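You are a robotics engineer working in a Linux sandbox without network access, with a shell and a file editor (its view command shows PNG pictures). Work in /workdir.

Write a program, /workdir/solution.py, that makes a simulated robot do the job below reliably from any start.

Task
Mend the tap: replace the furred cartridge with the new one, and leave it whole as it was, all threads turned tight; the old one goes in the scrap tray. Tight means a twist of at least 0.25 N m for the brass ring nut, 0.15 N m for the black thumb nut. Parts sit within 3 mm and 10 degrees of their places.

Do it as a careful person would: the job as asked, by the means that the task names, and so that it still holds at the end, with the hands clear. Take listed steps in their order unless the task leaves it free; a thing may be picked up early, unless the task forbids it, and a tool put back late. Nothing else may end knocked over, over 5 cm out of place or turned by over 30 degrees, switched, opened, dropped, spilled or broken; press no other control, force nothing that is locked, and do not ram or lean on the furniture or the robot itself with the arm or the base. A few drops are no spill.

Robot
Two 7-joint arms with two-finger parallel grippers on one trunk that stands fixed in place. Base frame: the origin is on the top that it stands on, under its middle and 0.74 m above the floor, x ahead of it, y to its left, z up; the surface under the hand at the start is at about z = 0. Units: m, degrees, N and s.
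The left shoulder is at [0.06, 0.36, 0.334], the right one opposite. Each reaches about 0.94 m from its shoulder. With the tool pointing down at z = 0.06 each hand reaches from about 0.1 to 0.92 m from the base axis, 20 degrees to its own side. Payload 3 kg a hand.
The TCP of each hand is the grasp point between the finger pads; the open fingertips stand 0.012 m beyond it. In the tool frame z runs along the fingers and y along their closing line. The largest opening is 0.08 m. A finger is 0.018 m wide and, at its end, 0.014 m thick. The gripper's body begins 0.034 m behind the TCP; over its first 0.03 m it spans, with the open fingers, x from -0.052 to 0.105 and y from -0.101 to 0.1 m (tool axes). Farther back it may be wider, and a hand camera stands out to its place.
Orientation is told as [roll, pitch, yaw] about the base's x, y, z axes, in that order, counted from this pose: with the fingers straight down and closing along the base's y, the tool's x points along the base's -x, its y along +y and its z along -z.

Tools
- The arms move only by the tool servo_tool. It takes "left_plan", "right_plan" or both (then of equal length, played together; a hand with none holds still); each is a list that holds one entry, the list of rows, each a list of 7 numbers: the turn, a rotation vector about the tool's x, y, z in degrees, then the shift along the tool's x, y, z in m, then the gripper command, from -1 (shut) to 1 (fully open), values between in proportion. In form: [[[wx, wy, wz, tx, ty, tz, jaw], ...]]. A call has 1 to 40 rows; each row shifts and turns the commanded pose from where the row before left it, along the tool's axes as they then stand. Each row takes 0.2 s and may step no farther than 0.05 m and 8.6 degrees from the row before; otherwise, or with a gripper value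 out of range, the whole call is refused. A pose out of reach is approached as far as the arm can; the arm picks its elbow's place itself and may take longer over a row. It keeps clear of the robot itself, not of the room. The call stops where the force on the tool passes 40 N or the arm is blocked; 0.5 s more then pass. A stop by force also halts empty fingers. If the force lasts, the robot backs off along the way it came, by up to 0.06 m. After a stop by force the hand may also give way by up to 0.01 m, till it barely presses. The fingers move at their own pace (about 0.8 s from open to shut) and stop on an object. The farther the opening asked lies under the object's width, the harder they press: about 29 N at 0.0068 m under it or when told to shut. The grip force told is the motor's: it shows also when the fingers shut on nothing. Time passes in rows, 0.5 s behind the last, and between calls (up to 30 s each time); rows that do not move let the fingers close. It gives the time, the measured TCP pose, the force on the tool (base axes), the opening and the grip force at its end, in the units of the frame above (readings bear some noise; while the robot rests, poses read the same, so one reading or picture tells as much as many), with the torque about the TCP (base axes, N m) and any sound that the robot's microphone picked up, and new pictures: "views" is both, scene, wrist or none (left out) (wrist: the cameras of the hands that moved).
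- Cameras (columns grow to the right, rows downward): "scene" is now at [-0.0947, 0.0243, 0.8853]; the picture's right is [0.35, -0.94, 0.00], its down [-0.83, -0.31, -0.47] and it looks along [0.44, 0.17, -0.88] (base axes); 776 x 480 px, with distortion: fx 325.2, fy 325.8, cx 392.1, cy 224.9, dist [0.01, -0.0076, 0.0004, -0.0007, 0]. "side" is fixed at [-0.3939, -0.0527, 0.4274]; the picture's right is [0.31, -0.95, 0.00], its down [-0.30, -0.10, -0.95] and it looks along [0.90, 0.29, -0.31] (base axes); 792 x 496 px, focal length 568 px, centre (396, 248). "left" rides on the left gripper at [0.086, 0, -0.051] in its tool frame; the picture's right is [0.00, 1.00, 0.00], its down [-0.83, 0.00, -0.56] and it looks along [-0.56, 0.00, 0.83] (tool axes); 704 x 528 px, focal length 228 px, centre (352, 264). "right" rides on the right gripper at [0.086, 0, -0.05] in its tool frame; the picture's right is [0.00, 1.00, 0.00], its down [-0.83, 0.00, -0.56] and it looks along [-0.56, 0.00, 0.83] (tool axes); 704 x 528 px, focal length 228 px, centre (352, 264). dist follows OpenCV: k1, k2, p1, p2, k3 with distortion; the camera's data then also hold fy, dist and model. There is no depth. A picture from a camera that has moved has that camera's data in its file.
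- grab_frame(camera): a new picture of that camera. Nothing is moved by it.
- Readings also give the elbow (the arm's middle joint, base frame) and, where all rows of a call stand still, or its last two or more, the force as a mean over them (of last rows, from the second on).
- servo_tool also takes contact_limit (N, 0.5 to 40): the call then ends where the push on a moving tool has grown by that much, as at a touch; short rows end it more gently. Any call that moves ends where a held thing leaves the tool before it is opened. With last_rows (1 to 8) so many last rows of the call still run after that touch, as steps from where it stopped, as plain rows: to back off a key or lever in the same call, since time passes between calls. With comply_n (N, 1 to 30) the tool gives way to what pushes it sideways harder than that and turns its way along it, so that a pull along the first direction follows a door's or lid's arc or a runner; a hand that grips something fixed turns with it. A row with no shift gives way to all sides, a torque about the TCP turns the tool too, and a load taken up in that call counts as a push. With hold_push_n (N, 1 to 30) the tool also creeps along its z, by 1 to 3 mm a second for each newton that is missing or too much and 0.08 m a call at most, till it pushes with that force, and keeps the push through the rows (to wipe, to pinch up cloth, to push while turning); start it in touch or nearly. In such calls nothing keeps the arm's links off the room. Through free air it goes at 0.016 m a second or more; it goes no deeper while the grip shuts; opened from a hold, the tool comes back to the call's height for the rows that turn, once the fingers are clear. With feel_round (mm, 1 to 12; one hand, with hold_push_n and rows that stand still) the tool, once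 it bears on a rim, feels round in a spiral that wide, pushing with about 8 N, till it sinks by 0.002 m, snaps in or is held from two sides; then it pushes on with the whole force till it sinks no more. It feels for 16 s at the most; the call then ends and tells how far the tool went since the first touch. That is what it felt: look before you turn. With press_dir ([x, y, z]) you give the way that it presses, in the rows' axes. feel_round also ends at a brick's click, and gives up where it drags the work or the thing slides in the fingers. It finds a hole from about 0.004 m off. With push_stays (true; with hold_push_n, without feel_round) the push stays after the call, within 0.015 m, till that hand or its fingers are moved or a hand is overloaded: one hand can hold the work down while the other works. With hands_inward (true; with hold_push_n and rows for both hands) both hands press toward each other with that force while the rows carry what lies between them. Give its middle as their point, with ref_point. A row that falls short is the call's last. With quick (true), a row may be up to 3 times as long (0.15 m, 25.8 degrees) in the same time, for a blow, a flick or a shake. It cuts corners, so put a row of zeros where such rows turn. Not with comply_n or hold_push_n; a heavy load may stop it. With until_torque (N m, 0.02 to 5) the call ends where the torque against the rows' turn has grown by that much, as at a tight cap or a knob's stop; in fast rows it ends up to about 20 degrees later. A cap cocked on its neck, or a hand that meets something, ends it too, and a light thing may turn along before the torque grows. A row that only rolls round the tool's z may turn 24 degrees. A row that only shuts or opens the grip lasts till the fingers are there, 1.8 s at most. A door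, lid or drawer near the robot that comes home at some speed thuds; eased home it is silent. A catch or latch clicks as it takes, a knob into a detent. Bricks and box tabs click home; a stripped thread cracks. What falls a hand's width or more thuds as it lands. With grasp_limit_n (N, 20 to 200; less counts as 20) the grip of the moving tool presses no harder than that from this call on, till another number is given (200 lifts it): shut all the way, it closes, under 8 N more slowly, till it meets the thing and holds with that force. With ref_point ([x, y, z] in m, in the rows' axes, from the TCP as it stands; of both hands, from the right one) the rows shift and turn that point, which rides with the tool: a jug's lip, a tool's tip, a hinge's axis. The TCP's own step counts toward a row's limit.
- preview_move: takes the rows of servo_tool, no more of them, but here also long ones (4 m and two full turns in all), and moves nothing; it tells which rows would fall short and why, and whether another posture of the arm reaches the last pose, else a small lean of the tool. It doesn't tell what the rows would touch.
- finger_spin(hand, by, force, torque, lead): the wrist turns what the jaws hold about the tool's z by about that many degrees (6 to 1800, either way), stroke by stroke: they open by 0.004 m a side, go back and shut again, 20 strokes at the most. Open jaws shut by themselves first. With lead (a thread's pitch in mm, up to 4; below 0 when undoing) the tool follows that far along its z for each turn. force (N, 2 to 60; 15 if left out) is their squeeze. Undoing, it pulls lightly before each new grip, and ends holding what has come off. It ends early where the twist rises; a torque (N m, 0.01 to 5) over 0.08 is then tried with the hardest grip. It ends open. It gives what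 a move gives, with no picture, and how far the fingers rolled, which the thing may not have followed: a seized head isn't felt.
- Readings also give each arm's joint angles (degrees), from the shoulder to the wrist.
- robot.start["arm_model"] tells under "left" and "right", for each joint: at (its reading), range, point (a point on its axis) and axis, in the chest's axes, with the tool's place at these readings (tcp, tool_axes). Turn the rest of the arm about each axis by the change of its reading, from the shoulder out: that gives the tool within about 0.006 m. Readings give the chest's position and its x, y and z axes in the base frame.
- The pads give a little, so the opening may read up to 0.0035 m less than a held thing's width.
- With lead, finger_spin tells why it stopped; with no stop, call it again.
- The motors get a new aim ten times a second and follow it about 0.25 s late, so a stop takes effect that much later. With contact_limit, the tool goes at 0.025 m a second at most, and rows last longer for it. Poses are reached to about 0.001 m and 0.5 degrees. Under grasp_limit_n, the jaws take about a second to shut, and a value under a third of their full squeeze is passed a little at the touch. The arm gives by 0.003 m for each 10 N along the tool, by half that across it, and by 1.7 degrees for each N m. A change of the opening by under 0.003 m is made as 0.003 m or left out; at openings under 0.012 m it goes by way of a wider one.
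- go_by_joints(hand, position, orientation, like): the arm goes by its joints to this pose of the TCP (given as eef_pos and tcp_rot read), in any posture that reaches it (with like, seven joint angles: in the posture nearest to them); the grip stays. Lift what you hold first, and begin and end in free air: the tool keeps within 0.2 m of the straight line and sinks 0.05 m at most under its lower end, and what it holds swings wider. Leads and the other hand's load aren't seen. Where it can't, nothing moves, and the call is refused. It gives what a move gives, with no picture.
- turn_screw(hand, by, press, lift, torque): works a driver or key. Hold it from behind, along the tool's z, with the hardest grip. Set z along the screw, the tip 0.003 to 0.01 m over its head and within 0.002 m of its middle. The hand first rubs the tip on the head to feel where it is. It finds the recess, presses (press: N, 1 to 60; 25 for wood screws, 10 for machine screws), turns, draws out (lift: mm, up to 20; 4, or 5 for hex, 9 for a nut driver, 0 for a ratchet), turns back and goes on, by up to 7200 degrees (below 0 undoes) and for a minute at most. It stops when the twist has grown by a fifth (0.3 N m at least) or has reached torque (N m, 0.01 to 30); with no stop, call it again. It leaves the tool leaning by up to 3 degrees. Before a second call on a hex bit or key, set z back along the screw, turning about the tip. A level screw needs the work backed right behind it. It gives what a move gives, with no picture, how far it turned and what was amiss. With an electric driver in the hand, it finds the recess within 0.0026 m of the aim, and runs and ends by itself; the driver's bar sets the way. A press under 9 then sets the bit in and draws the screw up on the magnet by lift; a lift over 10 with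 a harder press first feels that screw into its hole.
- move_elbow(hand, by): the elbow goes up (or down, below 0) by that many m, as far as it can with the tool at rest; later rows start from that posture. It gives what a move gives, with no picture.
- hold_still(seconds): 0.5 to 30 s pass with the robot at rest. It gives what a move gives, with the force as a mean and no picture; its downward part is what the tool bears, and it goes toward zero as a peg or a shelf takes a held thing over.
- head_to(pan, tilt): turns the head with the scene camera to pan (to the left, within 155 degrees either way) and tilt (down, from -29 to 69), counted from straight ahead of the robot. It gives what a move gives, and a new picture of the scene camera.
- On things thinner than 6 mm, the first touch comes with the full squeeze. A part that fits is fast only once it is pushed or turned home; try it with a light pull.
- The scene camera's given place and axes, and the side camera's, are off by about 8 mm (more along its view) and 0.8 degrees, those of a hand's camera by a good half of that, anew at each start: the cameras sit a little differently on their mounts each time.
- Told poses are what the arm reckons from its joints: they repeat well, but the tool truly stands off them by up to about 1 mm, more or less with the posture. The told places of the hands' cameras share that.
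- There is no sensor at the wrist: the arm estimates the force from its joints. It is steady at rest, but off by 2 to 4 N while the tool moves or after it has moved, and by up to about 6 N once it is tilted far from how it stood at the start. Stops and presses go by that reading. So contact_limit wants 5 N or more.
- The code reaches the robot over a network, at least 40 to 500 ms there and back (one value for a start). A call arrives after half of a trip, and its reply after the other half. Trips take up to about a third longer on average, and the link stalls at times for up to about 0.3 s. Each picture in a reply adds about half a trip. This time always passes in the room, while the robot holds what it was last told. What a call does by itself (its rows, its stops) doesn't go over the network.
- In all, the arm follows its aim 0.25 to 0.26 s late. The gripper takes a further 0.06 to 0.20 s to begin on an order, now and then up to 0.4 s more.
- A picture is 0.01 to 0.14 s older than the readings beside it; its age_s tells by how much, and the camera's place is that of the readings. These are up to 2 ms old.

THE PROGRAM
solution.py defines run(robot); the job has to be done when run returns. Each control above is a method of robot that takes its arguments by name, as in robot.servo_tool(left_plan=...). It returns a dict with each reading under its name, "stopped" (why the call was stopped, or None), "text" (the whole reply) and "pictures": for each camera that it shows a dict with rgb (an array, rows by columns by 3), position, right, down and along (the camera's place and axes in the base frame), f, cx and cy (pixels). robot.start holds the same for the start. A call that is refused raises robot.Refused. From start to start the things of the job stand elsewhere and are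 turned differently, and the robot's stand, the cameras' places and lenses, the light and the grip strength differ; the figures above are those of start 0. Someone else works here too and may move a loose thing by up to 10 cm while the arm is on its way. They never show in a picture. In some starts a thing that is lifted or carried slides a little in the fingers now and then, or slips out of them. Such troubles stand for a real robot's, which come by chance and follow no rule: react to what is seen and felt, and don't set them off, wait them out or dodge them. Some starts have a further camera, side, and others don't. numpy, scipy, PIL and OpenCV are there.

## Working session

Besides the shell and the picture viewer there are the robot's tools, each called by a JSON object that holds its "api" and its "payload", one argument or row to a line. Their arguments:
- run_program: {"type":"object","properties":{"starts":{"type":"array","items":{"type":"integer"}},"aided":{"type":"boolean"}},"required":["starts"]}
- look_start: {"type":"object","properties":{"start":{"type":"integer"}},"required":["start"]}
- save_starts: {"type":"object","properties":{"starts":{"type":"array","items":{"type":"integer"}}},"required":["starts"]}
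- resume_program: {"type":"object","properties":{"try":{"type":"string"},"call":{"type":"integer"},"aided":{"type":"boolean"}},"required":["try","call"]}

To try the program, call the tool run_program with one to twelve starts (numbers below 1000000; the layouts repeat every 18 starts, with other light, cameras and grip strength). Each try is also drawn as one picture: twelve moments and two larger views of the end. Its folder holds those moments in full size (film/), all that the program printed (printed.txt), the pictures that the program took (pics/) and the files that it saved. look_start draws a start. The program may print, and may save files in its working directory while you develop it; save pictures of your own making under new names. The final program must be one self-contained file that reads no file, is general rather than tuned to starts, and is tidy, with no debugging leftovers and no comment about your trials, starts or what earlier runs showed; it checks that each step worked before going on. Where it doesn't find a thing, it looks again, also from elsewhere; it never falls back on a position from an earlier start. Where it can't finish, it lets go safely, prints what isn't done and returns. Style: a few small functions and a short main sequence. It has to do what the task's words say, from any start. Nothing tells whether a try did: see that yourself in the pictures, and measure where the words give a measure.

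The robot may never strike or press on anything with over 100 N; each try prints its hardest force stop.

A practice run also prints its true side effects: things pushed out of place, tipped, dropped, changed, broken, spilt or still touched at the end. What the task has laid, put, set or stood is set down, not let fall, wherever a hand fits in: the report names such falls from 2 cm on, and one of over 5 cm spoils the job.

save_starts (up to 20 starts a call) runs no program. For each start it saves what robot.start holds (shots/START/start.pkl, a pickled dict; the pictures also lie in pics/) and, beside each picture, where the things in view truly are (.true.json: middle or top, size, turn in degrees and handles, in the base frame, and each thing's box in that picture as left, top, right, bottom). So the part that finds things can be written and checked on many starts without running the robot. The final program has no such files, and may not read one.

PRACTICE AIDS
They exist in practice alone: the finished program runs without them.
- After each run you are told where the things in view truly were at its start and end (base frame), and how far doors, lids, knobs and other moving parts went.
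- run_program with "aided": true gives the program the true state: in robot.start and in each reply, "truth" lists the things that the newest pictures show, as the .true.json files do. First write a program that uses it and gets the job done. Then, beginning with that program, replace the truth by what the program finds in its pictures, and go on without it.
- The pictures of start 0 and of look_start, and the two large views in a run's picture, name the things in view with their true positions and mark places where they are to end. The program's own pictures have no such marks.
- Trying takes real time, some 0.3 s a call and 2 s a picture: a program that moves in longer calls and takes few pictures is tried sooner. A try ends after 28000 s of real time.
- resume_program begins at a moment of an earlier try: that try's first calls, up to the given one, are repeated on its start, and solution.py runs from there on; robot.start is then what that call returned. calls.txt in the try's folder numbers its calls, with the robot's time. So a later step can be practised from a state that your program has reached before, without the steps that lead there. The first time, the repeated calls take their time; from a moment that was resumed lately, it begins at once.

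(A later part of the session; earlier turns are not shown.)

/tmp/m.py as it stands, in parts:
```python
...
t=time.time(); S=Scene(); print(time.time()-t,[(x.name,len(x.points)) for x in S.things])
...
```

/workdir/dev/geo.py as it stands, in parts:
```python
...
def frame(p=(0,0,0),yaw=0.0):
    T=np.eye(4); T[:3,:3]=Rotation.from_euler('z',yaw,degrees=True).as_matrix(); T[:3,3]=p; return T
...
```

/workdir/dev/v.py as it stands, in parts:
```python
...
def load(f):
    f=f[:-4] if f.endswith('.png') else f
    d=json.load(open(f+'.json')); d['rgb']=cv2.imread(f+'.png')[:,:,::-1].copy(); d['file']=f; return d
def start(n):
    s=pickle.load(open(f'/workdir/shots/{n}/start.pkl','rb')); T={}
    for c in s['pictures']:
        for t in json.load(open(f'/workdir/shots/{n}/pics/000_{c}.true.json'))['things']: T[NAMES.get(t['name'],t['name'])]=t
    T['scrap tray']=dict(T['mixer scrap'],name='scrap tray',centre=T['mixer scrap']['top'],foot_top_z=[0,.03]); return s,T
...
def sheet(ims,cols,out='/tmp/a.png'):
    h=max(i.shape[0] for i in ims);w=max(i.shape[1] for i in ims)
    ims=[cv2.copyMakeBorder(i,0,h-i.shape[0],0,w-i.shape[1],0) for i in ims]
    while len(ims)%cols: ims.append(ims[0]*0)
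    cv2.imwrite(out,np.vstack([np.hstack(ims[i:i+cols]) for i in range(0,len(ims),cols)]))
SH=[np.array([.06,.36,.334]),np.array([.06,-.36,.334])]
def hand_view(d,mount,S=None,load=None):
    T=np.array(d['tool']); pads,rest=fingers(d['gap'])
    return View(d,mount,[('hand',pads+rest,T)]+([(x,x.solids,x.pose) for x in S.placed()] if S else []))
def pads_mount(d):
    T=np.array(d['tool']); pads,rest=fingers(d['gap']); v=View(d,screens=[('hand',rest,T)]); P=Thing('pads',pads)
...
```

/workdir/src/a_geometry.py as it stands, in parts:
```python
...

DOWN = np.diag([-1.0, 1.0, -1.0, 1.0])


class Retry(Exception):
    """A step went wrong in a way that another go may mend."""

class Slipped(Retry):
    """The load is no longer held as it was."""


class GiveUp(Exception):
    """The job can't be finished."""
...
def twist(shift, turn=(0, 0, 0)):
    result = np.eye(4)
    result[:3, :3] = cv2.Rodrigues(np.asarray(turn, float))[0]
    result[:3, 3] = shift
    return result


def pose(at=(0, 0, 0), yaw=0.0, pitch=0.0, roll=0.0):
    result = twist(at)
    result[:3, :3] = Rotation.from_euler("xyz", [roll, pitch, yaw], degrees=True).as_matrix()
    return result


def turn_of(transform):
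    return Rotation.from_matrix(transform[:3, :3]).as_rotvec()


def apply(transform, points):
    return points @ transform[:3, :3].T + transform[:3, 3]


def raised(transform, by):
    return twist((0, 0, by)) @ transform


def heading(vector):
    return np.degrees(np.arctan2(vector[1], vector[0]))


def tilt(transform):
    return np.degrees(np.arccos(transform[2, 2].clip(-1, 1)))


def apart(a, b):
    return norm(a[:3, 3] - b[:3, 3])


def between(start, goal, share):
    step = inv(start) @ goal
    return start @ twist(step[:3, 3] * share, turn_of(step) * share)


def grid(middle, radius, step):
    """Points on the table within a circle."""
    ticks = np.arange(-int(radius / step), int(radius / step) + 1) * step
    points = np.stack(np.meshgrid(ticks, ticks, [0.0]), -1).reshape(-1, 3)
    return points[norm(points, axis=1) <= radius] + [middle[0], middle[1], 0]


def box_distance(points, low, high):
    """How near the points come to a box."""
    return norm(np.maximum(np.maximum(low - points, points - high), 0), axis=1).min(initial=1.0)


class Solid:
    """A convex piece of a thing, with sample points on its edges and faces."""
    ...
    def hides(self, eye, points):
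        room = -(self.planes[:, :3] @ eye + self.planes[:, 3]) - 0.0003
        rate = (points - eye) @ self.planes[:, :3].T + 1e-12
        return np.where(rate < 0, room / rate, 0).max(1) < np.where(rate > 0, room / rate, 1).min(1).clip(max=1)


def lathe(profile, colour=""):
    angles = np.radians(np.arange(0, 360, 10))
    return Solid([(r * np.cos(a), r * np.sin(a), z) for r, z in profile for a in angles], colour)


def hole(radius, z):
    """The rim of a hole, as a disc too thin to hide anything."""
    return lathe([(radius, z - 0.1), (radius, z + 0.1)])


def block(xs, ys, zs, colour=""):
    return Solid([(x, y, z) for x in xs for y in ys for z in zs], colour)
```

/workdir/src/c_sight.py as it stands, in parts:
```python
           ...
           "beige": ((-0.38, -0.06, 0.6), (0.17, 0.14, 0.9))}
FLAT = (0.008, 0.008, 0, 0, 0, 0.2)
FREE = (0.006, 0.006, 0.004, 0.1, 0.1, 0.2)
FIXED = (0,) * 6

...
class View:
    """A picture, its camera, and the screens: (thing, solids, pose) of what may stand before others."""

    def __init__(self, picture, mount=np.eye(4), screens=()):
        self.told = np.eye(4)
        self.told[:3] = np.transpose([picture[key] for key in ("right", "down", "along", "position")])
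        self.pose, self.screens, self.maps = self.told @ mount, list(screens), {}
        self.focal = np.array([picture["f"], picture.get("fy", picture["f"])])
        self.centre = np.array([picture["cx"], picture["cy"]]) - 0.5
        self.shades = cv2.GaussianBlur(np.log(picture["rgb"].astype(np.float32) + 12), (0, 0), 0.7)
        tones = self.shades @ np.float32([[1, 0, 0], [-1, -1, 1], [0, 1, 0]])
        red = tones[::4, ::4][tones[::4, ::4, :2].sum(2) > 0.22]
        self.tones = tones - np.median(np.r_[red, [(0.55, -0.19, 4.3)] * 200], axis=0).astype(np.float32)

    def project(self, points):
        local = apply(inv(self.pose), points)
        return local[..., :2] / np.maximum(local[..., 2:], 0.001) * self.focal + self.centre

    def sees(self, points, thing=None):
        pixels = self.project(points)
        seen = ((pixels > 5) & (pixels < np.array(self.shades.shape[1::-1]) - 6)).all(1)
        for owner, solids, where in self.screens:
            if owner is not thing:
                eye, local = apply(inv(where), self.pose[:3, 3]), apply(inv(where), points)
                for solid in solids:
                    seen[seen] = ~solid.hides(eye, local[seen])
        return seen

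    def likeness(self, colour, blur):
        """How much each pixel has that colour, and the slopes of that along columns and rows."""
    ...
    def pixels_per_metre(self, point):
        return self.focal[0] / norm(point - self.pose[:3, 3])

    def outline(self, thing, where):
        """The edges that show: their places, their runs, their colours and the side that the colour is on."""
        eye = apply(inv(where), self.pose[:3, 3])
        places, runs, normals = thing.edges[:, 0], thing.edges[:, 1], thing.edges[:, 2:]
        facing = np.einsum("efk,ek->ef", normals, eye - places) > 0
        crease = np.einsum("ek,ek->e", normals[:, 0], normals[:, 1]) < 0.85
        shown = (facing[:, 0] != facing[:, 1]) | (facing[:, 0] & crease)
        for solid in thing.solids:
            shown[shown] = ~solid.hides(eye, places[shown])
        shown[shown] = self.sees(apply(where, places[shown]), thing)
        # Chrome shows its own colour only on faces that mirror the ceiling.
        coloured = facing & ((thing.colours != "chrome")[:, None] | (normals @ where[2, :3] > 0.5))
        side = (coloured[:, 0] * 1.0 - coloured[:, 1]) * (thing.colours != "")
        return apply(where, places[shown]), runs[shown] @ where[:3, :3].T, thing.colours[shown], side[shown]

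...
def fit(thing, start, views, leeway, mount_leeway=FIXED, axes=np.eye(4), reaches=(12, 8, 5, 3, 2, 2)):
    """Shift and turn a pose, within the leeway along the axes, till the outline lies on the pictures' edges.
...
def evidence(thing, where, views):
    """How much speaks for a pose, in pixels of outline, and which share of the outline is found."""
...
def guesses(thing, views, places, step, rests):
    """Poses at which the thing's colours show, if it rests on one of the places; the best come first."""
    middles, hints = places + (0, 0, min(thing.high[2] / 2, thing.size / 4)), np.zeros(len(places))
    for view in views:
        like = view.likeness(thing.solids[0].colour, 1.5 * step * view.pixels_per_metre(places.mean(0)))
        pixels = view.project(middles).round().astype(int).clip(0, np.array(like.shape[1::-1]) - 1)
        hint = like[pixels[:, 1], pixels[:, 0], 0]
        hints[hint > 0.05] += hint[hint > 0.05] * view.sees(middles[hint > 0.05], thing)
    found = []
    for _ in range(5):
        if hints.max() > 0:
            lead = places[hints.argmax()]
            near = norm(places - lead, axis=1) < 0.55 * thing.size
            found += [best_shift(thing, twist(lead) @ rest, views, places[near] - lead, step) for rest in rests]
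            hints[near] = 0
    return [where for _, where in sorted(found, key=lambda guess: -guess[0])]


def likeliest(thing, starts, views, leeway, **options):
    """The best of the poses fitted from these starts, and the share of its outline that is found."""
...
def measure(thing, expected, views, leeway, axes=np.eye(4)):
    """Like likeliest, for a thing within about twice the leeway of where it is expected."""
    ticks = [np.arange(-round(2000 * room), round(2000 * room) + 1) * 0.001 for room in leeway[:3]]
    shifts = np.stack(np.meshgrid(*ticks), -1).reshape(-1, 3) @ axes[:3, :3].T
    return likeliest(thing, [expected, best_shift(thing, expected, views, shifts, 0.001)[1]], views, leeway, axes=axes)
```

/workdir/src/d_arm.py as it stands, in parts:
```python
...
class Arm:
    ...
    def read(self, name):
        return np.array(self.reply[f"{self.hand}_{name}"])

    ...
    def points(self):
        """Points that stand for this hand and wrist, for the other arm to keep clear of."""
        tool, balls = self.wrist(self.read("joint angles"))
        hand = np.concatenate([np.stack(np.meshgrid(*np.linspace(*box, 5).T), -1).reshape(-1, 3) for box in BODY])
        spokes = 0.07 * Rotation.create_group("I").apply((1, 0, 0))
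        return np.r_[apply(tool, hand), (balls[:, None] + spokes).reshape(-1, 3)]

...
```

```bash
cd /workdir && grep -l "go_by_joints\|move_elbow" runs/*/calls.txt; for f in $(grep -l "go_by_joints\|move_elbow" runs/*/calls.txt); do grep -B1 "go_by_joints\|move_elbow" $f | tr '\n' ';' | cut -c1-600; echo; done; grep -h "MOVED" runs/01[2345]*/printed.txt | awk '{print}' | grep -v "0.375 0.247\|0.318 -0.191\|0.339 0.212" | head -20; grep -c RETRY runs/015*/printed.txt; grep -h -B2 -A1 "RETRY" runs/015*/printed.txt | cut -c1-130 | head -70
```

```text
runs/014_start1/calls.txt
runs/014_start3/calls.txt
4 10.7 s servo_tool;5 11.8 s move_elbow;--;16 37.0 s servo_tool;17 38.1 s move_elbow;--;47 94.2 s servo_tool;48 98.6 s go_by_joints;

4 11.1 s servo_tool;5 12.1 s move_elbow;--;16 35.6 s servo_tool;17 36.7 s move_elbow;--;47 88.4 s servo_tool;48 92.3 s go_by_joints;

MOVED brass ring nut [ 0.60020901  0.34360466 -0.00069976] [0.594 0.337 0.   ]
MOVED black thumb nut [ 0.29304485 -0.03578242 -0.00039992] [ 0.298 -0.034  0.   ]
runs/015_start0/printed.txt:1
runs/015_start1/printed.txt:1
runs/015_start12/printed.txt:0
runs/015_start14/printed.txt:0
runs/015_start15/printed.txt:1
runs/015_start17/printed.txt:0
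runs/015_start2/printed.txt:0
runs/015_start3/printed.txt:0
runs/015_start4/printed.txt:4
runs/015_start6/printed.txt:0
runs/015_start7/printed.txt:0
runs/015_start8/printed.txt:0
grip mixer lever       t 880 [456.7 498.9  14.1] y -20 F [0.0, -0.8, 0.2] gap 0.0374 q [-29  24   6 149 -17   8 -26]  []
lifted                 t 884 [456.6 498.6 121.2] y -20 F [-0.3, -0.4, -1.7] gap 0.0374 q [-36   3  17 153  -2  24 -38]  []
RETRY the mixer lever slipped out
retry                  t 888 [455.3 444.  214.1] y  -8 F [0.4, 1.0, -0.6] gap 0.0 q [-32 -15  21 154   8  40 -25] ng left the tool
--
grip mixer lever       t 252 [374.  247.2 142.9] y  45 F [-4.7, 2.5, 0.4] gap 0.0375 q [-50 -59  84 162  73  63  16]  []
lifted                 t 254 [374.1 246.9 186. ] y  45 F [-0.9, 1.0, -4.3] gap 0.0375 q [-46 -62  74 161  66  68  19]  []
RETRY the mixer lever slipped out
retry                  t 257 [374.  247.2 210.8] y  45 F [-1.1, 1.5, -1.6] gap 0.0 q [-44 -64  69 160  62  72  20] ng left the too
--
grip mixer lever       t 226 [ 317.7 -190.9  143.3] y 135 F [-1.2, 0.2, -1.0] gap 0.0372 q [ 54 -20 -26 172 -19  27 -89]  []
lifted                 t 228 [ 317.5 -190.9  187. ] y 135 F [-0.4, 0.6, -3.0] gap 0.0372 q [ 52 -30 -24 171 -19  39 -88]  []
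RETRY the mixer lever slipped out
retry                  t 241 [223.2  69.9  38.8] y 160 F [-0.2, 0.8, -0.7] gap 0.0133 q [ 77  22  -6 143   8  15 -96] ng left the 
--
     ([0.375, 0.247, 0.12], -114.0, 0)
MOVED brass ring nut [0.375 0.247 0.102] [0.375 0.247 0.112]
RETRY the brass ring nut slipped out
retry                  t 499 [375.2 247.5 182.6] y  66 F [1.0, 0.4, -1.5] gap 0.0054 q [-111   35  122  164  -44   45  117] ng lef
--
grip brass ring nut    t 992 [516.9 418.2  16.7] y  20 F [2.6, 1.1, 0.4] gap 0.0486 q [-64  41  47 136 -68  31  59]  []
lifted                 t 995 [516.8 417.6 119.3] y  20 F [2.1, 1.4, 0.2] gap 0.0435 q [-82  29  70 142 -49  38  47]  ['heard: thud
RETRY the brass ring nut slipped out
retry                  t 996 [517.1 417.7 121.5] y  20 F [2.2, 0.8, -0.6] gap 0.0 q [-83  29  70 142 -48  38  46] ng left the tool
--
down                   t1237 [424.9 466.5  14.2] y  40 F [2.4, 1.3, -2.0] gap 0.064 q [-62  28  32 150 -66  15  72]  []
grip mixer lever       t1240 [424.9 466.4  14. ] y  40 F [2.0, 2.4, -0.7] gap 0.0374 q [-62  28  32 150 -65  16  72]  []
RETRY the mixer lever slipped out
retry                  t1242 [425.8 466.4  65.5] y  40 F [0.9, 1.0, -1.1] gap 0.0 q [-75  17  49 155 -45  19  56] ng left the tool
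--
down                   t1338 [459.2 346.9  14.5] y -99 F [1.4, 1.4, 0.1] gap 0.0506 q [-72  48  58 145 -84  40 -41]  []
grip black thumb nut   t1340 [459.2 347.   14.2] y -99 F [1.6, 1.0, -0.4] gap 0.0234 q [-72  48  58 145 -84  40 -41]  []
RETRY the black thumb nut slipped out
retry                  t1344 [458.6 346.8 119.6] y -99 F [1.4, 0.6, -1.3] gap 0.0 q [-92  40  84 151 -64  46 -53] ng left the tool
```

```bash
cd /workdir && grep -n -i -B1 "elbow\|joints" runs/014_start1/printed.txt | cut -c1-200 | head -20; grep -n "move_elbow\|go_by_joints" dev/e11.py | cut -c1-260; python3 - <<'E'
import pickle
s=pickle.load(open('/workdir/shots/0/start.pkl','rb'))
print(s.keys()); print({k:v for k,v in s['pictures']['scene'].items() if k!='rgb'}); print(s['arm_model']['left'])
E
```

```text
5-still                      t   11 [0.375 0.246 0.2  ] [  0   0 -20] q [  7 -26  15 166  10  39  -7] el [-0.01  0.35  0.65]  []
6:elbow up                   t   12 [0.375 0.246 0.2  ] [  0   0 -20] q [  7 -26  15 166  10  39  -7] el [-0.01  0.35  0.65]  ['left hand out of reach, approached as far as the arm can: row 1']
--
17-turn y-19                  t   37 [0.375 0.247 0.21 ] [  0   0 -20] q [  7 -27  14 166  10  41  -8] el [-0.02  0.35  0.65]  []
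18:elbow up                   t   38 [0.375 0.247 0.21 ] [  0   0 -20] q [  7 -27  14 166  10  41  -7] el [-0.02  0.35  0.65]  ['left hand out of reach, approached as far as the arm can: row 1']
--
46-r.45 y0                    t   94 [0.511 0.361 0.249] [0 0 0] q [ 105   33 -108  141   39   57  -29] el [0.1  0.19 0.61]  []
47:joints                     t   99 [0.374 0.247 0.22 ] [  0   0 -20] q [  7 -29  15 165  11  43  -8] el [-0.02  0.35  0.65]  []
20:    a.call('move_elbow',by=0.3); log(a,'elbow up')
25:    a.call('move_elbow',by=0.3); log(a,'elbow up')
36:    a.r=robot.go_by_joints(hand=a.hand,position=[*map(float,tap),0.22],orientation=[0,0,float(b)],like=[float(b*1),0,0,165,0,20,0]); log(a,'joints')
dict_keys(['stopped', 'text', 't', 'left_eef_pos', 'left_tcp_rot', 'left_contact_force', 'left_ft_torque', 'left_finger_gap', 'left_finger_force', 'left_joint angles', 'left_elbow', 'right_eef_pos', 'right_tcp_rot', 'right_contact_force', 'right_ft_torque', 'right_finger_gap', 'right_finger_force', 'right_joint angles', 'right_elbow', 'chest position', 'chest axes', 'head pan, tilt', 'pictures', 'arm_model'])
{'position': array([-0.0947,  0.0243,  0.8853]), 'right': array([ 0.3487, -0.9372,  0.    ]), 'down': array([-0.8253, -0.3071, -0.4739]), 'along': array([ 0.4441,  0.1652, -0.8806]), 'f': 325.2, 'cx': 392.1, 'cy': 224.9, 'fy': 325.8, 'dist': array([ 0.01  , -0.0076,  0.0004, -0.0007,  0.    ]), 'model': 'radial', 'age_s': 0.039}
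{'at': [-21.06, -24.83, -0.58, 143.86, -0.24, 60.92, -21.42], 'range': [[-164.0, 164.0], [-99.0, 99.0], [-164.0, 164.0], [6.0, 174.0], [-164.0, 164.0], [-33.0, 179.0], [-209.0, 119.0]], 'point': [[0.06, 0.36, 0.0], [0.06, 0.36, 0.0], [-0.0639, 0.3123, 0.2868], [0.0057, 0.34, 0.3215], [0.3553, 0.4778, 0.2073], [0.3553, 0.4778, 0.2073], [0.4374, 0.51, 0.1004]], 'axis': [[0.0, 0.0, -1.0], [-0.3593, 0.9332, 0.0], [0.392, 0.1509, -0.9075], [-0.3679, 0.9299, -0.0043], [-0.8139, -0.3197, 0.4852], [-0.366, 0.9306, -0.0006], [-0.0011, 0.0002, 1.0]], 'slides': [False, False, False, False, False, False, False], 'tcp': [0.4375, 0.5099, 0.0004], 'tool_axes': [[-1.0, -0.0008, -0.0011], [-0.0008, 1.0, -0.0002], [0.0011, -0.0002, -1.0]]}
```

```bash
cd /workdir && cp -r src old/src_v1 && python3 - <<'E'
import re
a=open('src/a_geometry.py').read()
a=a.replace('''class Slipped(Retry):
    """The load is no longer held as it was."""


''','')
a=a.replace('''DOWN = np.diag([-1.0, 1.0, -1.0, 1.0])
''','''DOWN = np.diag([-1.0, 1.0, -1.0, 1.0])
TILTS = (0, 15, -15, 30, -30, 45, -45)
YAWS = range(0, 360, 20)
''')
a=a.replace('''def grid(middle''','''def bottom(transform, points):
    return apply(transform, points)[:, 2].min()


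def grid(middle''')
open('src/a_geometry.py','w').write(a)
E
cat > src/b_things.py <<'E'


# ------------------------------------------------------------------ things

FINGERTIPS = np.array([(-0.009, 0, 0.012), (0.009, 0, 0.012)])
X, Y, Z = np.eye(3)


class Thing:
    """A rigid thing. Its origin is the middle of its foot; its first solid has its main colour.

    rests: the (pitch, spin) angles that it may lie at; yaws: the headings that look different.
    """

    def __init__(self, name, solids, rests=((0, 0),), yaws=range(0, 360, 15)):
        self.name, self.solids, self.pieces, self.pose = name, solids, [self], None
        self.edges = np.concatenate([solid.edges for solid in solids])
        self.colours = np.concatenate([[solid.colour] * len(solid.edges) for solid in solids])
        self.corners = np.concatenate([solid.corners for solid in solids])
        self.low, self.high = self.corners.min(0), self.corners.max(0)
        self.size = norm(self.high - self.low)
        skin = np.concatenate([solid.skin for solid in solids])
        self.points = skin[np.unique(np.round(skin / max(0.005, self.size / 40)), axis=0, return_index=True)[1]]
        self.rests = [self.resting(pose(yaw=yaw, pitch=pitch) @ pose(yaw=spin))
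                      for pitch, spin in rests for yaw in (range(0, 360, 15) if pitch % 180 else yaws)]

    def resting(self, where):
        """The pose raised or lowered so that the thing just touches the table."""
        return raised(where, -bottom(where, self.corners))


class Part(Thing):
    """A part of the tap.

    handles: what the jaws may take, as (middle, closing line or None if round, width); the first is for mounting
    hold: height of the TCP over its foot for mounting; sides: tool headings for that, if it isn't round
    seat: height of its foot on the tap; bears: how far over that its thread or snap begins
    """

    def __init__(self, name, solids, rests, handles, hold, seat, bears=0.0, sides=(), pitch=0.0, torque=0.0, push=18):
        super().__init__(name, solids, rests, range(0, 360, 15) if sides else [0])
        self.handles, self.hold, self.sides, self.width = handles, hold, sides, handles[0][2]
        self.seat, self.bears, self.pitch, self.torque, self.push = seat, bears, pitch, torque, push

    def square_grips(self):
        """The poses, in its own frame, of a tool that holds it for mounting."""
        return [pose((0, 0, self.hold), side) @ DOWN for side in self.sides or YAWS]

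    def grips(self):
        """All tool poses that take it as it lies, each with the width between the pads."""
        for middle, line, width in self.handles:
            if line is None:
                yaws = YAWS if abs(self.pose[2, 2]) > 0.96 else heading(self.pose[:3, 2]) + np.array([0, 180])
            else:
                line = self.pose[:3, :3] @ line
                yaws = heading(line) + np.array([90, 270]) if abs(line[2]) < 0.5 else []
            for tool in (pose(apply(self.pose, np.array(middle)), yaw, pitch) @ DOWN for yaw in yaws for pitch in TILTS):
                tool = raised(tool, max(0, bottom(self.pose, self.corners) + 0.002 - bottom(tool, FINGERTIPS)))
                if apply(inv(tool) @ self.pose, self.corners)[:, 2].min() > -0.032:
                    yield tool, width


def cartridge(name, body, stem):
    solids = [lathe([(17.5, 0), (17.5, 34.6)], body), lathe([(12, 34.6), (12, 46.5)], body),
              block((-2.5, 2.5), (-20.3, -16), (12, 28), "beige"),
              block((-4.5, 4.5), (-4.5, 4.5), (46.5, 66.8), stem), lathe([(2.9, 66.8), (2.9, 77), (1.8, 78.4)], stem)]
    handles = [((0, 0, 0.06), X, 0.009), ((0, 0, 0.06), Y, 0.009), ((0, 0, 0.02), None, 0.035)]
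    return Part(name, solids, [(0, 0), (90, 0)], handles, hold=0.063, seat=0.078, sides=(90, 0, 180, 270))


def tap_parts():
    """The parts in the order that they come off, and the new cartridge."""
    disc = [(0, 0), (180, 0), (90, 0)]
    knob = Part("black thumb nut", [lathe([(12.3, 0), (12.3, 14), (8, 16), (2, 17)], "black")], disc,
                [((0, 0, 0.008), None, 0.024)], hold=0.0145, seat=0.150, bears=0.0033, pitch=0.001, torque=0.3)
    lever = Part("mixer lever", [lathe([(19, 0), (19, 17.8), (16, 21)], "chrome"),
                                 block((0, 79.2), (-7.3, 7.3), (9, 15.7), "chrome"),
                                 hole(3.4, 21), block((-4.8, 4.8), (-4.8, 4.8), (-0.1, 0.1))],
                 [(0, 0), (180, 0), (90, 82), (90, -82)],
                 [((0, 0, 0.0105), Y, 0.038), ((0, 0, 0.0105), Z, 0.021), ((0.05, 0, 0.012), Y, 0.0146),
                  ((0.05, 0, 0.012), Z, 0.007)], hold=0.014, seat=0.129, sides=(180, 0), push=8)
    cover = Part("chrome cover", [lathe([(27.7, 0), (27.7, 23.8), (24, 27.8)], "chrome"), hole(12.8, 27.8), hole(25.5, 0)],
                 disc, [((0, 0, 0.013), None, 0.055)], hold=0.0265, seat=0.098, bears=0.0015)
    ring = Part("brass ring nut", [lathe([(24.2, 0), (24.2, 16.2)], "brass"), hole(12.8, 16.6), hole(20.5, 0)], disc,
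                [((0, 0, 0.008), None, 0.048)], hold=0.019, seat=0.102, bears=0.005, pitch=0.0015, torque=0.45)
    return [knob, lever, cover, ring, cartridge("furred cartridge", "beige", ""), cartridge("new cartridge", "blue", "brass")]


def gripper(gap):
    """What of the gripper its camera sees, in the tool's frame."""
    outlines = [(0.7, 10.4), (15, 10.4), (0.7, -4.6), (15, -4.6)], [(9, -4.6), (20, -4.6), (12, -40), (28, -40)]
    return [Solid([(x, side * (500 * gap + y), z) for x in (-10, 10) for y, z in outline])
            for outline in outlines for side in (1, -1)] + [block((-26, 26), (-101, 101), (-100, -36))]


def robot_bodies(shoulders):
    mast = Thing("mast", [block((-100, 85), (-45, 45), (0, 130)),
                          Solid([(x - 0.17 * z, y, z) for x in (-15, 45) for y in (-25, 25) for z in (100, 700)])])
    mast.pose = pose()
    bases = [Thing("base", [lathe([(85, 0), (65, 250)]), lathe([(120, 265), (120, 400)])]) for _ in shoulders]
    for base, shoulder in zip(bases, shoulders):
        base.pose = pose((*shoulder[:2], 0))
    return [mast] + bases


class Scene:
    """What stands where. A thing has no pose while it is held or lost."""

    def __init__(self, shoulders):
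        screws = [Solid(hole(4, 18.8).corners * 1000 + (x, y, 0)) for x in (-48, 48) for y in (-38, 38)]
        self.tap = Thing("tap", [block((-60, 60), (-50, 50), (0, 18), "wood"), lathe([(27.7, 18), (27.7, 98)]),
                                 block((0, 140), (-12.7, 12.7), (50, 62.5), "chrome"),
                                 lathe([(19.5, 98), (19.5, 109)])] + screws)
        rim = [(x * (50 + 10 * np.cos(a)), y * (40 + 10 * np.sin(a)), z) for a in np.radians([0, 22, 45, 68, 90])
               for x in (1, -1) for y in (1, -1) for z in (0, 29)]
        self.tray = Thing("scrap tray", [Solid(rim, "yellow")], yaws=range(0, 180, 15))
        self.tray.points = self.tray.points[(abs(self.tray.points[:, :2]) > (0.054, 0.044)).any(1)]
        self.leaflet = Thing("leaflet", [Solid([(x, y, z) for x in (-210, 210) for y, z in ((-96, 0), (38, 265), (96, 0))],
                                               "white")], yaws=range(0, 360, 10))
        self.parts = self.knob, self.lever, self.cover, self.ring, self.old, self.new = tap_parts()
        self.things = [self.tap, self.tray, self.leaflet] + self.parts + robot_bodies(shoulders)

    def seat(self, part):
        return raised(self.tap.pose, part.seat)

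    def place_tap(self, where, parts):
        self.tap.pose = where
        for part in parts:
            part.pose = self.seat(part)

    def on_tap(self, where):
        return norm(where[:2, 3] - self.tap.pose[:2, 3]) < 0.025 and where[2, 3] > 0.06

    def in_tray(self, part):
        return (abs(apply(inv(self.tray.pose) @ part.pose, part.corners)[:, :2]) < self.tray.high[:2]).all()

    def stack(self):
        return [part for part in self.parts if part.pose is not None and self.on_tap(part.pose)]

    def whole_tap(self, parts):
        """The tap with these parts on their seats, as one thing."""
        whole = Thing("tap", self.tap.solids + [Solid((solid.corners + (0, 0, part.seat)) * 1000, solid.colour)
                                                for part in parts for solid in part.solids])
        whole.pieces = [self.tap] + parts
        return whole

    def obstacles(self, *without):
        return np.concatenate([apply(thing.pose, thing.points) for thing in self.things
                               if thing.pose is not None and thing not in without])

    def places(self, thing, middle, radius, step):
        """Where a thing may stand near a point: on the table and, if it is a part, on the tap's plate or stem."""
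        places = grid(middle, radius, step)
        if thing in self.parts:
            plate = (abs(apply(inv(self.tap.pose), places)[:, :2]) < (0.06, 0.05)).all(1)
            places[plate, 2] = 0.018
            if norm(middle[:2] - self.tap.pose[:2, 3]) < radius + 0.02:
                return np.r_[places, self.tap.pose[:3, 3] + np.outer(np.arange(thing.seat, 0.165, step), Z)]
        return places

    def settled(self, thing, where):
        """A measured pose, set level and on its support if it is nearly so."""
        if abs(where[2, 2]) > 0.99:
            where = pose(where[:3, 3], heading(where[:3, 0]), roll=180 * (where[2, 2] < 0))
        return thing.resting(where) if abs(bottom(where, thing.corners)) < 0.003 else where
E
python3 - <<'E'
c=open('/workdir/src/c_sight.py').read()
c=c.replace('''    """A picture, its camera, and the screens: (thing, solids, pose) of what may stand before others."""

    def __init__(self, picture, mount=np.eye(4), screens=()):''','''    """A picture and its camera. The things may hide one another, and so may the screens: (owner, solids, pose)."""

    def __init__(self, picture, things, mount=np.eye(4), screens=()):''')
c=c.replace('''self.pose, self.screens, self.maps = self.told @ mount, list(screens), {}''','''self.pose, self.things, self.screens, self.maps = self.told @ mount, things, list(screens), {}''')
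c=c.replace('''    def sees(self, points, thing=None):
''','''    def sees(self, points, pieces=()):
''')
c=c.replace('''        for owner, solids, where in self.screens:
            if owner is not thing:
                eye, local = apply(inv(where), self.pose[:3, 3]), apply(inv(where), points)
                for solid in solids:
                    seen[seen] = ~solid.hides(eye, local[seen])
        return seen
''','''        for owner, solids, where in self.screens + [(thing, thing.solids, thing.pose) for thing in self.things]:
            if owner not in pieces and where is not None:
                eye, local = apply(inv(where), self.pose[:3, 3]), apply(inv(where), points)
                for solid in solids:
                    seen[seen] = ~solid.hides(eye, local[seen])
        return seen

    def shows(self, colour, points, blur):
        """How much the picture has that colour at each point."""
        like = self.likeness(colour, blur)[..., 0]
        pixels = self.project(points).round().astype(int).clip(0, np.array(like.shape[::-1]) - 1)
        return like[pixels[:, 1], pixels[:, 0]]
''')
c=c.replace("self.sees(apply(where, places[shown]), thing)","self.sees(apply(where, places[shown]), thing.pieces)")
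c=c.replace('''        like = view.likeness(thing.solids[0].colour, 1.5 * step * view.pixels_per_metre(places.mean(0)))
        pixels = view.project(middles).round().astype(int).clip(0, np.array(like.shape[1::-1]) - 1)
        hint = like[pixels[:, 1], pixels[:, 0], 0]
        hints[hint > 0.05] += hint[hint > 0.05] * view.sees(middles[hint > 0.05], thing)
''','''        hint = view.shows(thing.solids[0].colour, middles, 1.5 * step * view.pixels_per_metre(places.mean(0)))
        hints[hint > 0.05] += hint[hint > 0.05] * view.sees(middles[hint > 0.05], thing.pieces)
''')
open('/workdir/src/c_sight.py','w').write(c)
v=open('/workdir/dev/v.py').read()
i=v.index('def hand_view')
v=v[:i]+'''def hand_view(d,mount,S=None,load=None):
    return View(d,S.things if S else [],mount,[(None,gripper(d['gap']),np.array(d['tool']))])
def show(m): return (m[:3,3]*1000).round(1).tolist(), np.degrees(turn_of(m)).round(2).tolist()
'''
open('/workdir/dev/v.py','w').write(v)
E
cat > /tmp/tm.py <<'E'
exec(open('/workdir/dev/v.py').read())
M=pickle.load(open('/tmp/mounts2.pkl','rb')); ims=[]
for n in (0,3,7,15,2,8):
    S=Scene(SH); s,T=start(n); m,w=M[n]
    vs=[hand_view(load(f),m,S) for f in sorted(glob.glob(f'runs/015_start{n}/v00[1-7]_tap.png'))]
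    vs.append(View(s['pictures']['scene'],S.things))
    ticks=np.arange(-.8,.8,.01); P=np.stack(np.meshgrid(ticks+.4,ticks,[0.],indexing='ij'),-1).reshape(-1,3)
    L=[(v.shows('table',P,2)*v.sees(P)) for v in vs]
    a=np.max(L[:-1],0).reshape(160,160); b=L[-1].reshape(160,160)
    im=np.dstack([(a>.35)*255,a*255,b*255]).astype(np.uint8)[::-1,::-1]
    im=cv2.resize(im,None,fx=2,fy=2,interpolation=0)
    ims.append(im)
sheet(ims,3)
print([(t.name,len(t.points)) for t in S.things])
E
python3 /tmp/tm.py
```

```text
[('tap', 1670), ('scrap tray', 689), ('leaflet', 2035), ('black thumb nut', 82), ('mixer lever', 290), ('chrome cover', 414), ('brass ring nut', 274), ('furred cartridge', 351), ('new cartridge', 351), ('mast', 555), ('base', 2293), ('base', 2293)]
```

View /tmp/a.png

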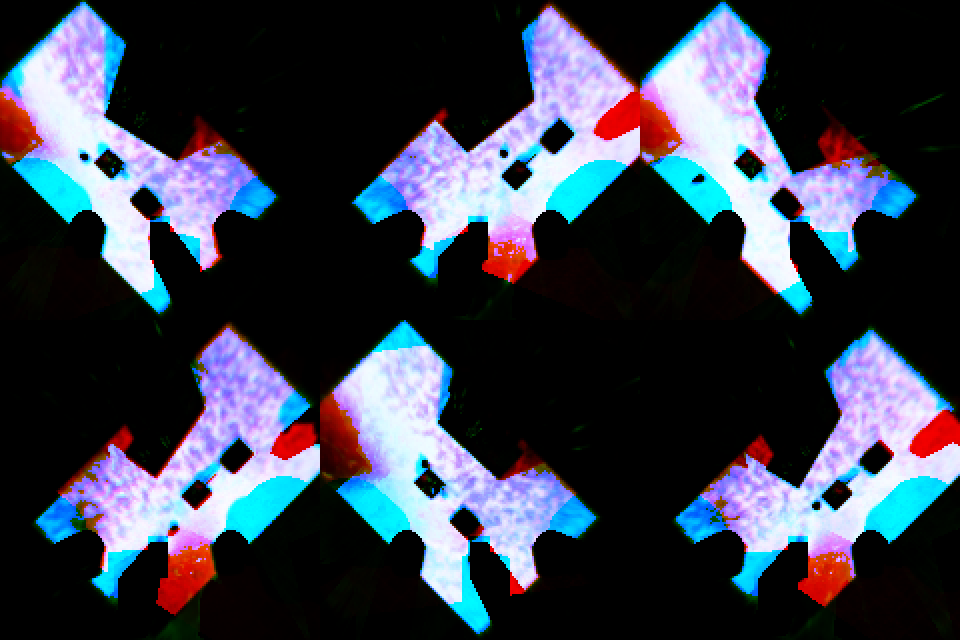

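```bash
cd /workdir && cat > src/d_arm.py <<'E'


# --------------------------------------------------------------------- arm

# Boxes in the tool's frame: the gripper's body, the camera's bar, and a finger counted from its pad.
BODY = np.array([[(-0.03, -0.103, -0.11), (0.03, 0.103, -0.034)], [(-0.053, -0.03, -0.1), (0.106, 0.03, -0.042)]])
FINGER = np.array([[(-0.01, 0, -0.005), (0.01, 0.015, 0.012)], [(-0.011, 0, -0.034), (0.011, 0.027, -0.005)]])
BODY_CORNERS = np.array([(x, y, z) for box in BODY for x in box[:, 0] for y in box[:, 1] for z in box[:, 2]])


def lean(tool):
    return tilt(tool @ DOWN)


def hover(tool):
    """Where the straight, slow approach to a pose begins."""
    return tool @ twist((0, 0, -np.clip(0.2 - tool[2, 3], 0.035, 0.09) - lean(tool) / 1500))


def opening(width):
    return min(width + 0.022, 0.08)


class Arm:
    """One arm: its readings, its kinematics and its moves.

    grasp is the load's pose in the tool's frame; mount corrects the told pose of the hand's camera.
    """

    def __init__(self, robot, hand):
        self.robot, self.hand, self.reply = robot, hand, robot.start
        self.model = {key: np.array(value) for key, value in robot.start["arm_model"][hand].items()}
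        self.chest, self.home = np.eye(4), np.eye(4)
        self.chest[:3] = np.c_[np.transpose(robot.start["chest axes"]), robot.start["chest position"]]
        self.home[:3] = np.c_[self.model["tool_axes"].T, self.model["tcp"]]
        self.shoulder, self.side = apply(self.chest, self.model["point"][0]), self.model["axis"][0, 2]
        bearing = heading(self.pose[:3, 3] - self.shoulder)
        self.parking = pose((*self.shoulder[:2], 0), bearing) @ pose((0.42, 0, 0.62)) @ DOWN
        self.jaw, self.mount, self.calibrated = 1.0, np.eye(4), False
        self.load = self.grasp = self.held_gap = None

    def read(self, name):
        return np.array(self.reply[f"{self.hand}_{name}"])

    @property
    def pose(self):
        return pose(self.read("eef_pos"), *self.read("tcp_rot")[::-1]) @ DOWN

    @property
    def gap(self):
        return float(self.read("finger_gap"))

    @property
    def slipped(self):
        return self.load and ("left the tool" in (self.reply["stopped"] or "") or abs(self.gap - self.held_gap) > 0.004)

    def forward(self, joints):
        """The tool's pose, and each joint's place and axis."""
        link, places, axes = self.chest, [], []
        for point, axis, angle in zip(self.model["point"], self.model["axis"], np.radians(joints - self.model["at"])):
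            places.append(apply(link, point))
            axes.append(link[:3, :3] @ axis)
            step = twist(point, axis * angle)
            step[:3, 3] -= step[:3, :3] @ point
            link = link @ step
        return link @ self.home, np.array(places), np.array(axes)

    def refine(self, joints, goal):
        """Joint angles for a pose, found from a guess with the third joint left as it is, or None."""
        for _ in range(20):
            tool, places, axes = self.forward(joints)
            error = np.r_[goal[:3, 3] - tool[:3, 3], turn_of(goal @ inv(tool))]
            if norm(error) < 2e-4:
                return joints
            jacobian = np.c_[np.cross(axes, tool[:3, 3] - places), axes].T * [1, 1, 0, 1, 1, 1, 1]
            step = jacobian.T @ np.linalg.solve(jacobian @ jacobian.T + 1e-4 * np.eye(6), error)
            joints = joints + np.degrees(step) / max(1, abs(step).max() / 0.4)
        return None

    def room(self, joints):
        return np.minimum(joints - self.model["range"][:, 0], self.model["range"][:, 1] - joints)

    def solve(self, goal):
        """Joint angles for a pose, with the elbow straight up and clear of the limits, or None."""
        bearing = heading(goal[:3, 3] - 0.2 * goal[:3, 2] - self.shoulder)
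        roll = bearing - heading(goal[:3, 1]) + 90
        joints = self.refine(np.array([self.side * bearing, 0, 0, 140, 0, 40, self.side * roll]), goal)
        if joints is None:
            return None
        middle = self.model["range"].mean(1)
        joints = (joints - middle + 180) % 360 + middle - 180
        return joints if (self.room(joints) > [20, 10, 0, 0.5, 15, 12, 10]).all() and joints[3] > 35 else None

    def wrist(self, joints):
        """The tool's pose, and the middles of balls of 0.07 m that cover the wrist and the forearm."""
        tool, places, _ = self.forward(joints)
        return tool, np.array([tool[:3, 3] - 0.155 * tool[:3, 2], tool[:3, 3] - 0.23 * tool[:3, 2],
                               places[5], 0.7 * places[5] + 0.3 * places[3]])

    def points(self, joints=None):
        """Points that stand for this hand and wrist, for the other arm to keep clear of."""
        tool, balls = self.wrist(self.read("joint angles") if joints is None else joints)
        hand = np.concatenate([np.stack(np.meshgrid(*np.linspace(*box, 7).T), -1).reshape(-1, 3) for box in BODY])
        spokes = 0.07 * Rotation.create_group("I").apply((1, 0, 0))
        return np.r_[apply(tool, hand), (balls[:, None] + spokes).reshape(-1, 3)]

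    def clearance(self, joints, points, gap):
        """How near the hand, the wrist and the load come to the points, and all but fingers and load to the table."""
        tool, balls = self.wrist(joints)
        local = apply(inv(tool), points)
        local = local[norm(local, axis=1) < 0.2]
        folded = np.c_[local[:, 0], abs(local[:, 1]) - gap / 2, local[:, 2]]
        gaps = [box_distance(folded, *box) for box in FINGER] + [box_distance(local, *box) for box in BODY]
        if self.load:
            gaps.append(box_distance(apply(inv(self.grasp), local), self.load.low, self.load.high))
        return min(*gaps, cdist(balls, points).min() - 0.07, bottom(tool, BODY_CORNERS), balls[:, 2].min() - 0.07)

    def cost(self, goal, points, gap, margin):
        """How awkward it is to come down to a pose; infinite if it is out of reach or too near the points."""
        strain = 0.0
        for share in (0, 1, 0.33, 0.67):
            joints = self.solve(between(goal, hover(goal), share))
            if joints is None or self.clearance(joints, points, gap) < margin:
                return np.inf
            strain = max(strain, (1 - self.room(joints) / [30, 20, 1, 8, 30, 20, 60]).clip(0).sum())
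        return strain + abs(joints[6] - self.read("joint angles")[6]) / 400

    def call(self, tool, **options):
        """Use a tool of the robot; tell why it stopped, if it did."""
        try:
            self.reply = getattr(self.robot, tool)(**options)
        except self.robot.Refused as refusal:
            raise Retry(f"a move was refused ({refusal})")
        if self.slipped:
            raise Retry(f"the {self.load.name} slipped")
        return self.reply["stopped"] or ""

    def follow(self, path, **options):
        """Run through the poses, one a row."""
        steps = [inv(a) @ b for a, b in zip([self.pose] + path, path)]
        rows = [[*np.degrees(turn_of(step)).tolist(), *step[:3, 3].tolist(), self.jaw] for step in steps]
        for first in range(0, len(rows), 40):
            plan = {f"{self.hand}_plan": [rows[first:first + 40]]}
            if stopped := self.call("servo_tool", views="none", **plan, **options):
                return stopped
        return ""

    def move(self, goal, step=0.012, **options):
        start = self.pose
        rows = int(max(apart(start, goal) / step, norm(turn_of(inv(start) @ goal)) / 0.1)) + 1
        return self.follow([between(start, goal, (k + 1) / rows) for k in range(rows)], **options)

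    def settle(self, goal):
        """Go straight to a pose, as exactly as the joints allow."""
        for _ in range(4):
            if apart(self.pose, goal) < 0.0005 and norm(turn_of(inv(self.pose) @ goal)) < 0.01:
                return
            if stopped := self.move(goal):
                raise Retry(f"the {self.hand} hand was stopped ({stopped})")
        if apart(self.pose, goal) > 0.004:
            raise Retry(f"the {self.hand} hand fell short")

    def creep(self, goal, force=7):
        """Go slowly toward a pose till something is touched; tell how far short it ended."""
        for _ in range(2):
            self.move(goal, step=0.005, contact_limit=force)
            if apart(self.pose, goal) < 0.005:
                break
        return apart(self.pose, goal)

    def jaws(self, gap):
        self.jaw = float(np.clip(gap / 0.04 - 1, -1, 1))
        self.follow([self.pose])

    def close_on(self, goal, width):
        """From over a pose, come down to it and shut the jaws on something of that width."""
        self.settle(hover(goal))
        if self.creep(goal) > 0.004:
            raise Retry("the fingers met something on the way down")
        self.settle(goal)
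        self.jaws(0)
        if abs(self.gap - width) > 0.004:
            raise Retry("the jaws did not get what they were to take")

    def hold(self, part, grasp):
        self.load, self.grasp, self.held_gap, self.jaw, part.pose = part, grasp, self.gap, -1.0, None

    def let_go(self):
        self.load.pose, self.load = self.pose @ self.grasp, None
        self.jaws(opening(self.gap))
        self.move(hover(self.pose))

    def in_free_air(self, joints, points):
        tool = self.forward(joints)[0]
        lowest = bottom(tool @ self.grasp, self.load.corners) if self.load else tool[2, 3]
        return lowest > 0.05 and self.clearance(joints, points, self.gap) > 0.02

    def route(self, goal, points):
        """The lowest clear way toward a pose: where to rise to, and the joint angles over the goal."""
        for height in np.arange(0.1, 0.6, 0.025):
            first, last = [raised(end, max(0, height - end[2, 3])) for end in (self.pose, goal)]
            begin, end = self.refine(self.read("joint angles"), first), self.solve(last)
            if begin is not None and end is not None:
                way = np.linspace(begin, end, int(abs(end - begin).max() / 5) + 5)
                if all(self.in_free_air(joints, points) for joints in way):
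                    return first, end
        raise Retry("there is no free way for the hand")

    def travel(self, goal, points):
        """Rise, go across by the joints in short stages, and come down to a pose."""
        first, joints = self.route(goal, points)
        if apart(first, self.pose) > 0.002:
            self.move(first)
        now = self.read("joint angles")
        for angles in np.linspace(now, joints, int(abs(joints - now)[:4].max() / 60) + 2)[1:]:
            tool = self.forward(angles)[0]
            orientation = Rotation.from_matrix((tool @ DOWN)[:3, :3]).as_euler("xyz", degrees=True)
            if stopped := self.call("go_by_joints", hand=self.hand, position=tool[:3, 3].tolist(),
                                    orientation=orientation.tolist(), like=angles.tolist()):
                raise Retry(f"the {self.hand} hand was stopped ({stopped})")
        self.settle(goal)
E
cat > src/e_job.py <<'E'


# ----------------------------------------------------------------- finding

HIGH = 0.34   # a hand at this height is over everything on the table
SURE = 0.42   # the share of an outline that has to be found


class Lookout:
    """Moves the hands about the table, one at a time, and finds things with their cameras."""

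    def __init__(self, robot):
        self.robot, self.arms = robot, [Arm(robot, hand) for hand in ("left", "right")]
        self.scene = Scene([arm.shoulder for arm in self.arms])
        self.arm = self.worker = self.table = None

    def other(self, arm):
        return self.arms[arm is self.arms[0]]

    def obstacles(self, *without):
        return np.r_[self.scene.obstacles(*without), self.other(self.arm).points()]

    def go(self, goal):
        self.arm.travel(goal, self.obstacles())

    def use(self, arm):
        """Park the other arm, and work with this one from now on."""
        self.arm = self.other(arm)
        if apart(self.arm.pose, self.arm.parking) > 0.02:
            self.go(self.arm.parking)
        self.arm = arm
        if not arm.calibrated:
            self.calibrate()

    def look(self):
        arm = self.arm
        screens = [(arm, gripper(arm.gap), arm.pose)]
        if arm.load:
            screens.append((arm.load, arm.load.solids, arm.pose @ arm.grasp))
        picture = self.robot.grab_frame(camera=arm.hand)["pictures"][arm.hand]
        return View(picture, self.scene.things, arm.mount, screens)

    def look_around(self, at, height):
        """Views of a point from three sides, from as near over it and as near that height as the arm can."""
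        arm, views, points = self.arm, [], self.obstacles()
        reach = np.clip(norm((at - arm.shoulder)[:2]), 0.31, 0.72)
        for roll in (-80, 45, 170)[::1 if arm.read("joint angles")[6] > -45 else -1]:
            for z in np.arange(height, 0.42, 0.04):
                goal = pose((*arm.shoulder[:2], z), heading(at - arm.shoulder)) @ pose((reach, 0, 0), arm.side * roll) @ DOWN
                if (joints := arm.solve(goal)) is not None and arm.in_free_air(joints, points):
                    self.go(goal)
                    views.append(self.look())
                    break
        return views

    def recognise(self, thing, views, middle, radius, leeway):
        """The likeliest pose of a thing near a point, if it is sure enough, or None."""
        step = thing.size / 20
        starts = guesses(thing, views, self.scene.places(thing, middle, radius, step), step, thing.rests)
        where, share = likeliest(thing, starts[:8], views, leeway)
        return self.scene.settled(thing, where) if share > SURE else None

    def head_views(self):
        yield [View(self.robot.start["pictures"]["scene"], self.scene.things)]
        yield [View(self.robot.start["pictures"][arm.hand], self.scene.things) for arm in self.arms]
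        for pan in (35, 0, -35):
            yield [View(self.robot.head_to(pan=pan, tilt=60)["pictures"]["scene"], self.scene.things)]

    def survey(self):
        """Find the tap, choose the arm that works on it, and find all else on the table."""
        scene = self.scene
        whole = scene.whole_tap(scene.parts[:3])
        found = (self.recognise(whole, views, np.array([0.4, 0]), 0.65, FLAT) for views in self.head_views())
        where = next((where for where in found if where is not None), None)
        if where is None:
            raise GiveUp("the tap is not to be seen")
        scene.place_tap(where, scene.parts[:5])
        self.worker = min(self.arms, key=lambda arm: norm(where[:3, 3] - arm.shoulder))
        self.use(self.worker)
        for thing in (scene.leaflet, scene.tray, scene.new):
            if thing.pose is None:
                self.search(thing, where[:3, 3])

    def calibrate(self):
        """Correct the camera's told place by the tap, seen from all sides. The worker also maps the table."""
        arm, scene = self.arm, self.scene
        stack, at = scene.stack(), scene.tap.pose[:3, 3]
        whole, views = scene.whole_tap([part for part in stack if part in scene.parts[:3]] or stack), []
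        whole.pieces += stack
        for height in (HIGH, 0.21):
            views += self.look_around(at, height)
            if scene.leaflet.pose is None:
                scene.leaflet.pose = self.recognise(scene.leaflet, views, at, 0.6, FLAT)
        step = whole.size / 40
        starts = guesses(whole, views, grid(at, 0.05, step), step, [pose(yaw=heading(scene.tap.pose[:3, 0]))])
        where = fit(whole, (starts + [scene.tap.pose])[0], views, FLAT, (0.003, 0.003, 0.005) + (0.005,) * 3,
                    reaches=(20, 16, 12, 8, 6, 4, 3, 2, 2))
        if evidence(whole, where, views)[1] < SURE:
            raise Retry("the tap is not seen well enough")
        arm.mount, arm.calibrated = inv(views[0].told) @ views[0].pose, True
        if arm is self.worker:
            scene.place_tap(where, stack)
            self.table = bare_table(views, at)

    def confirm(self, thing):
        """Take one picture; if the thing is about where it should be, set its pose right."""
        leeway = ON_STEM if self.scene.on_tap(thing.pose) else FLAT
        where, share = measure(thing, thing.pose, [self.look()], leeway)
        thing.pose = self.scene.settled(thing, where) if share > SURE else None
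        return thing.pose is not None

    def inspect(self, thing, at):
        """Look closely at a place; tell whether the thing lies there, in whatever way."""
        thing.pose = None
        views = self.look_around(at, at[2] + max(0.13, thing.high[2] + 0.07))
        thing.pose = self.recognise(thing, views, at, 0.03 + thing.size / 2, FREE if thing in self.scene.parts else FLAT)
        return thing.pose is not None

    def search(self, thing, near):
        """Look for a thing from high up, first around a point and then from other places."""
        step, thing.pose = thing.size / 12, None
        others = [spot for spot in grid(near, 0.6, 0.2) if cdist([spot], self.table).min() < 0.05]
        for station in [near] + sorted(others, key=lambda spot: norm(spot - near))[1:]:
            if not self.arm.load:
                self.use(self.worker if norm(station - self.worker.shoulder) < 0.85 else self.other(self.worker))
            views = self.look_around(station, HIGH)
            starts = guesses(thing, views, self.scene.places(thing, station, 0.4, step), step, thing.rests[::2] + thing.rests[:2])
            for lead in distinct(starts, thing.size / 2)[:2]:
                if self.inspect(thing, lead[:3, 3]):
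                    return
        raise GiveUp(f"the {thing.name} is not to be found")

    def check_on(self, thing):
        """Make sure where a thing is that should be under the hand; tell whether it was there."""
        expected = thing.pose
        if not (self.confirm(thing) or self.inspect(thing, expected[:3, 3])):
            self.search(thing, expected[:3, 3])
        return apart(thing.pose, expected) < 0.01 and abs(tilt(thing.pose) - tilt(expected)) < 10

    def check_grasp(self):
        """Look whether the load still sits in the fingers as it was taken. One picture tells little along its view."""
        arm, view = self.arm, self.look()
        expected = arm.pose @ arm.grasp
        where, share = measure(arm.load, expected, [view], IN_HAND, axes=arm.pose)
        ray = expected[:3, 3] - view.pose[:3, 3]
        if norm(np.cross(where[:3, 3] - expected[:3, 3], ray / norm(ray))) > 0.0018 or tilt(inv(expected) @ where) > 4:
            arm.grasp = inv(arm.pose) @ where
            raise Retry(f"the {arm.load.name} slid in the fingers")
E
cat >> src/c_sight.py <<'E'


def distinct(poses, distance):
    """The poses that are not near an earlier one."""
    return [where for k, where in enumerate(poses) if all(apart(where, other) > distance for other in poses[:k])]


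def bare_table(views, middle):
    """Places with nothing but table around them, the nearest to a point first."""
    points = grid(middle, 0.7, 0.015)
    bare = np.max([view.shows("table", points, 2) * view.sees(points) for view in views], axis=0) > 0.3
    places = grid(middle, 0.6, 0.03)
    places = places[cdist(places, points[~bare]).min(1) > 0.06]
    return places[norm(places - middle, axis=1).argsort()]
E
python3 - <<'E'
c=open('/workdir/src/c_sight.py').read()
c=c.replace('''FLAT = (0.008, 0.008, 0, 0, 0, 0.2)
FREE = (0.006, 0.006, 0.004, 0.1, 0.1, 0.2)
''','''# Leeways: how far a fit may shift (m) and turn (rad) a pose.
FLAT = (0.008, 0.008, 0, 0, 0, 0.2)
FREE = (0.006, 0.006, 0.004, 0.1, 0.1, 0.2)
ON_STEM = (0.0005, 0.0005, 0.005, 0.03, 0.03, 0.1)
IN_HAND = (0.004, 0.0002, 0.004, 0.01, 0.04, 0.05)
''')
open('/workdir/src/c_sight.py','w').write(c)
E
```

```text
(no output)
```

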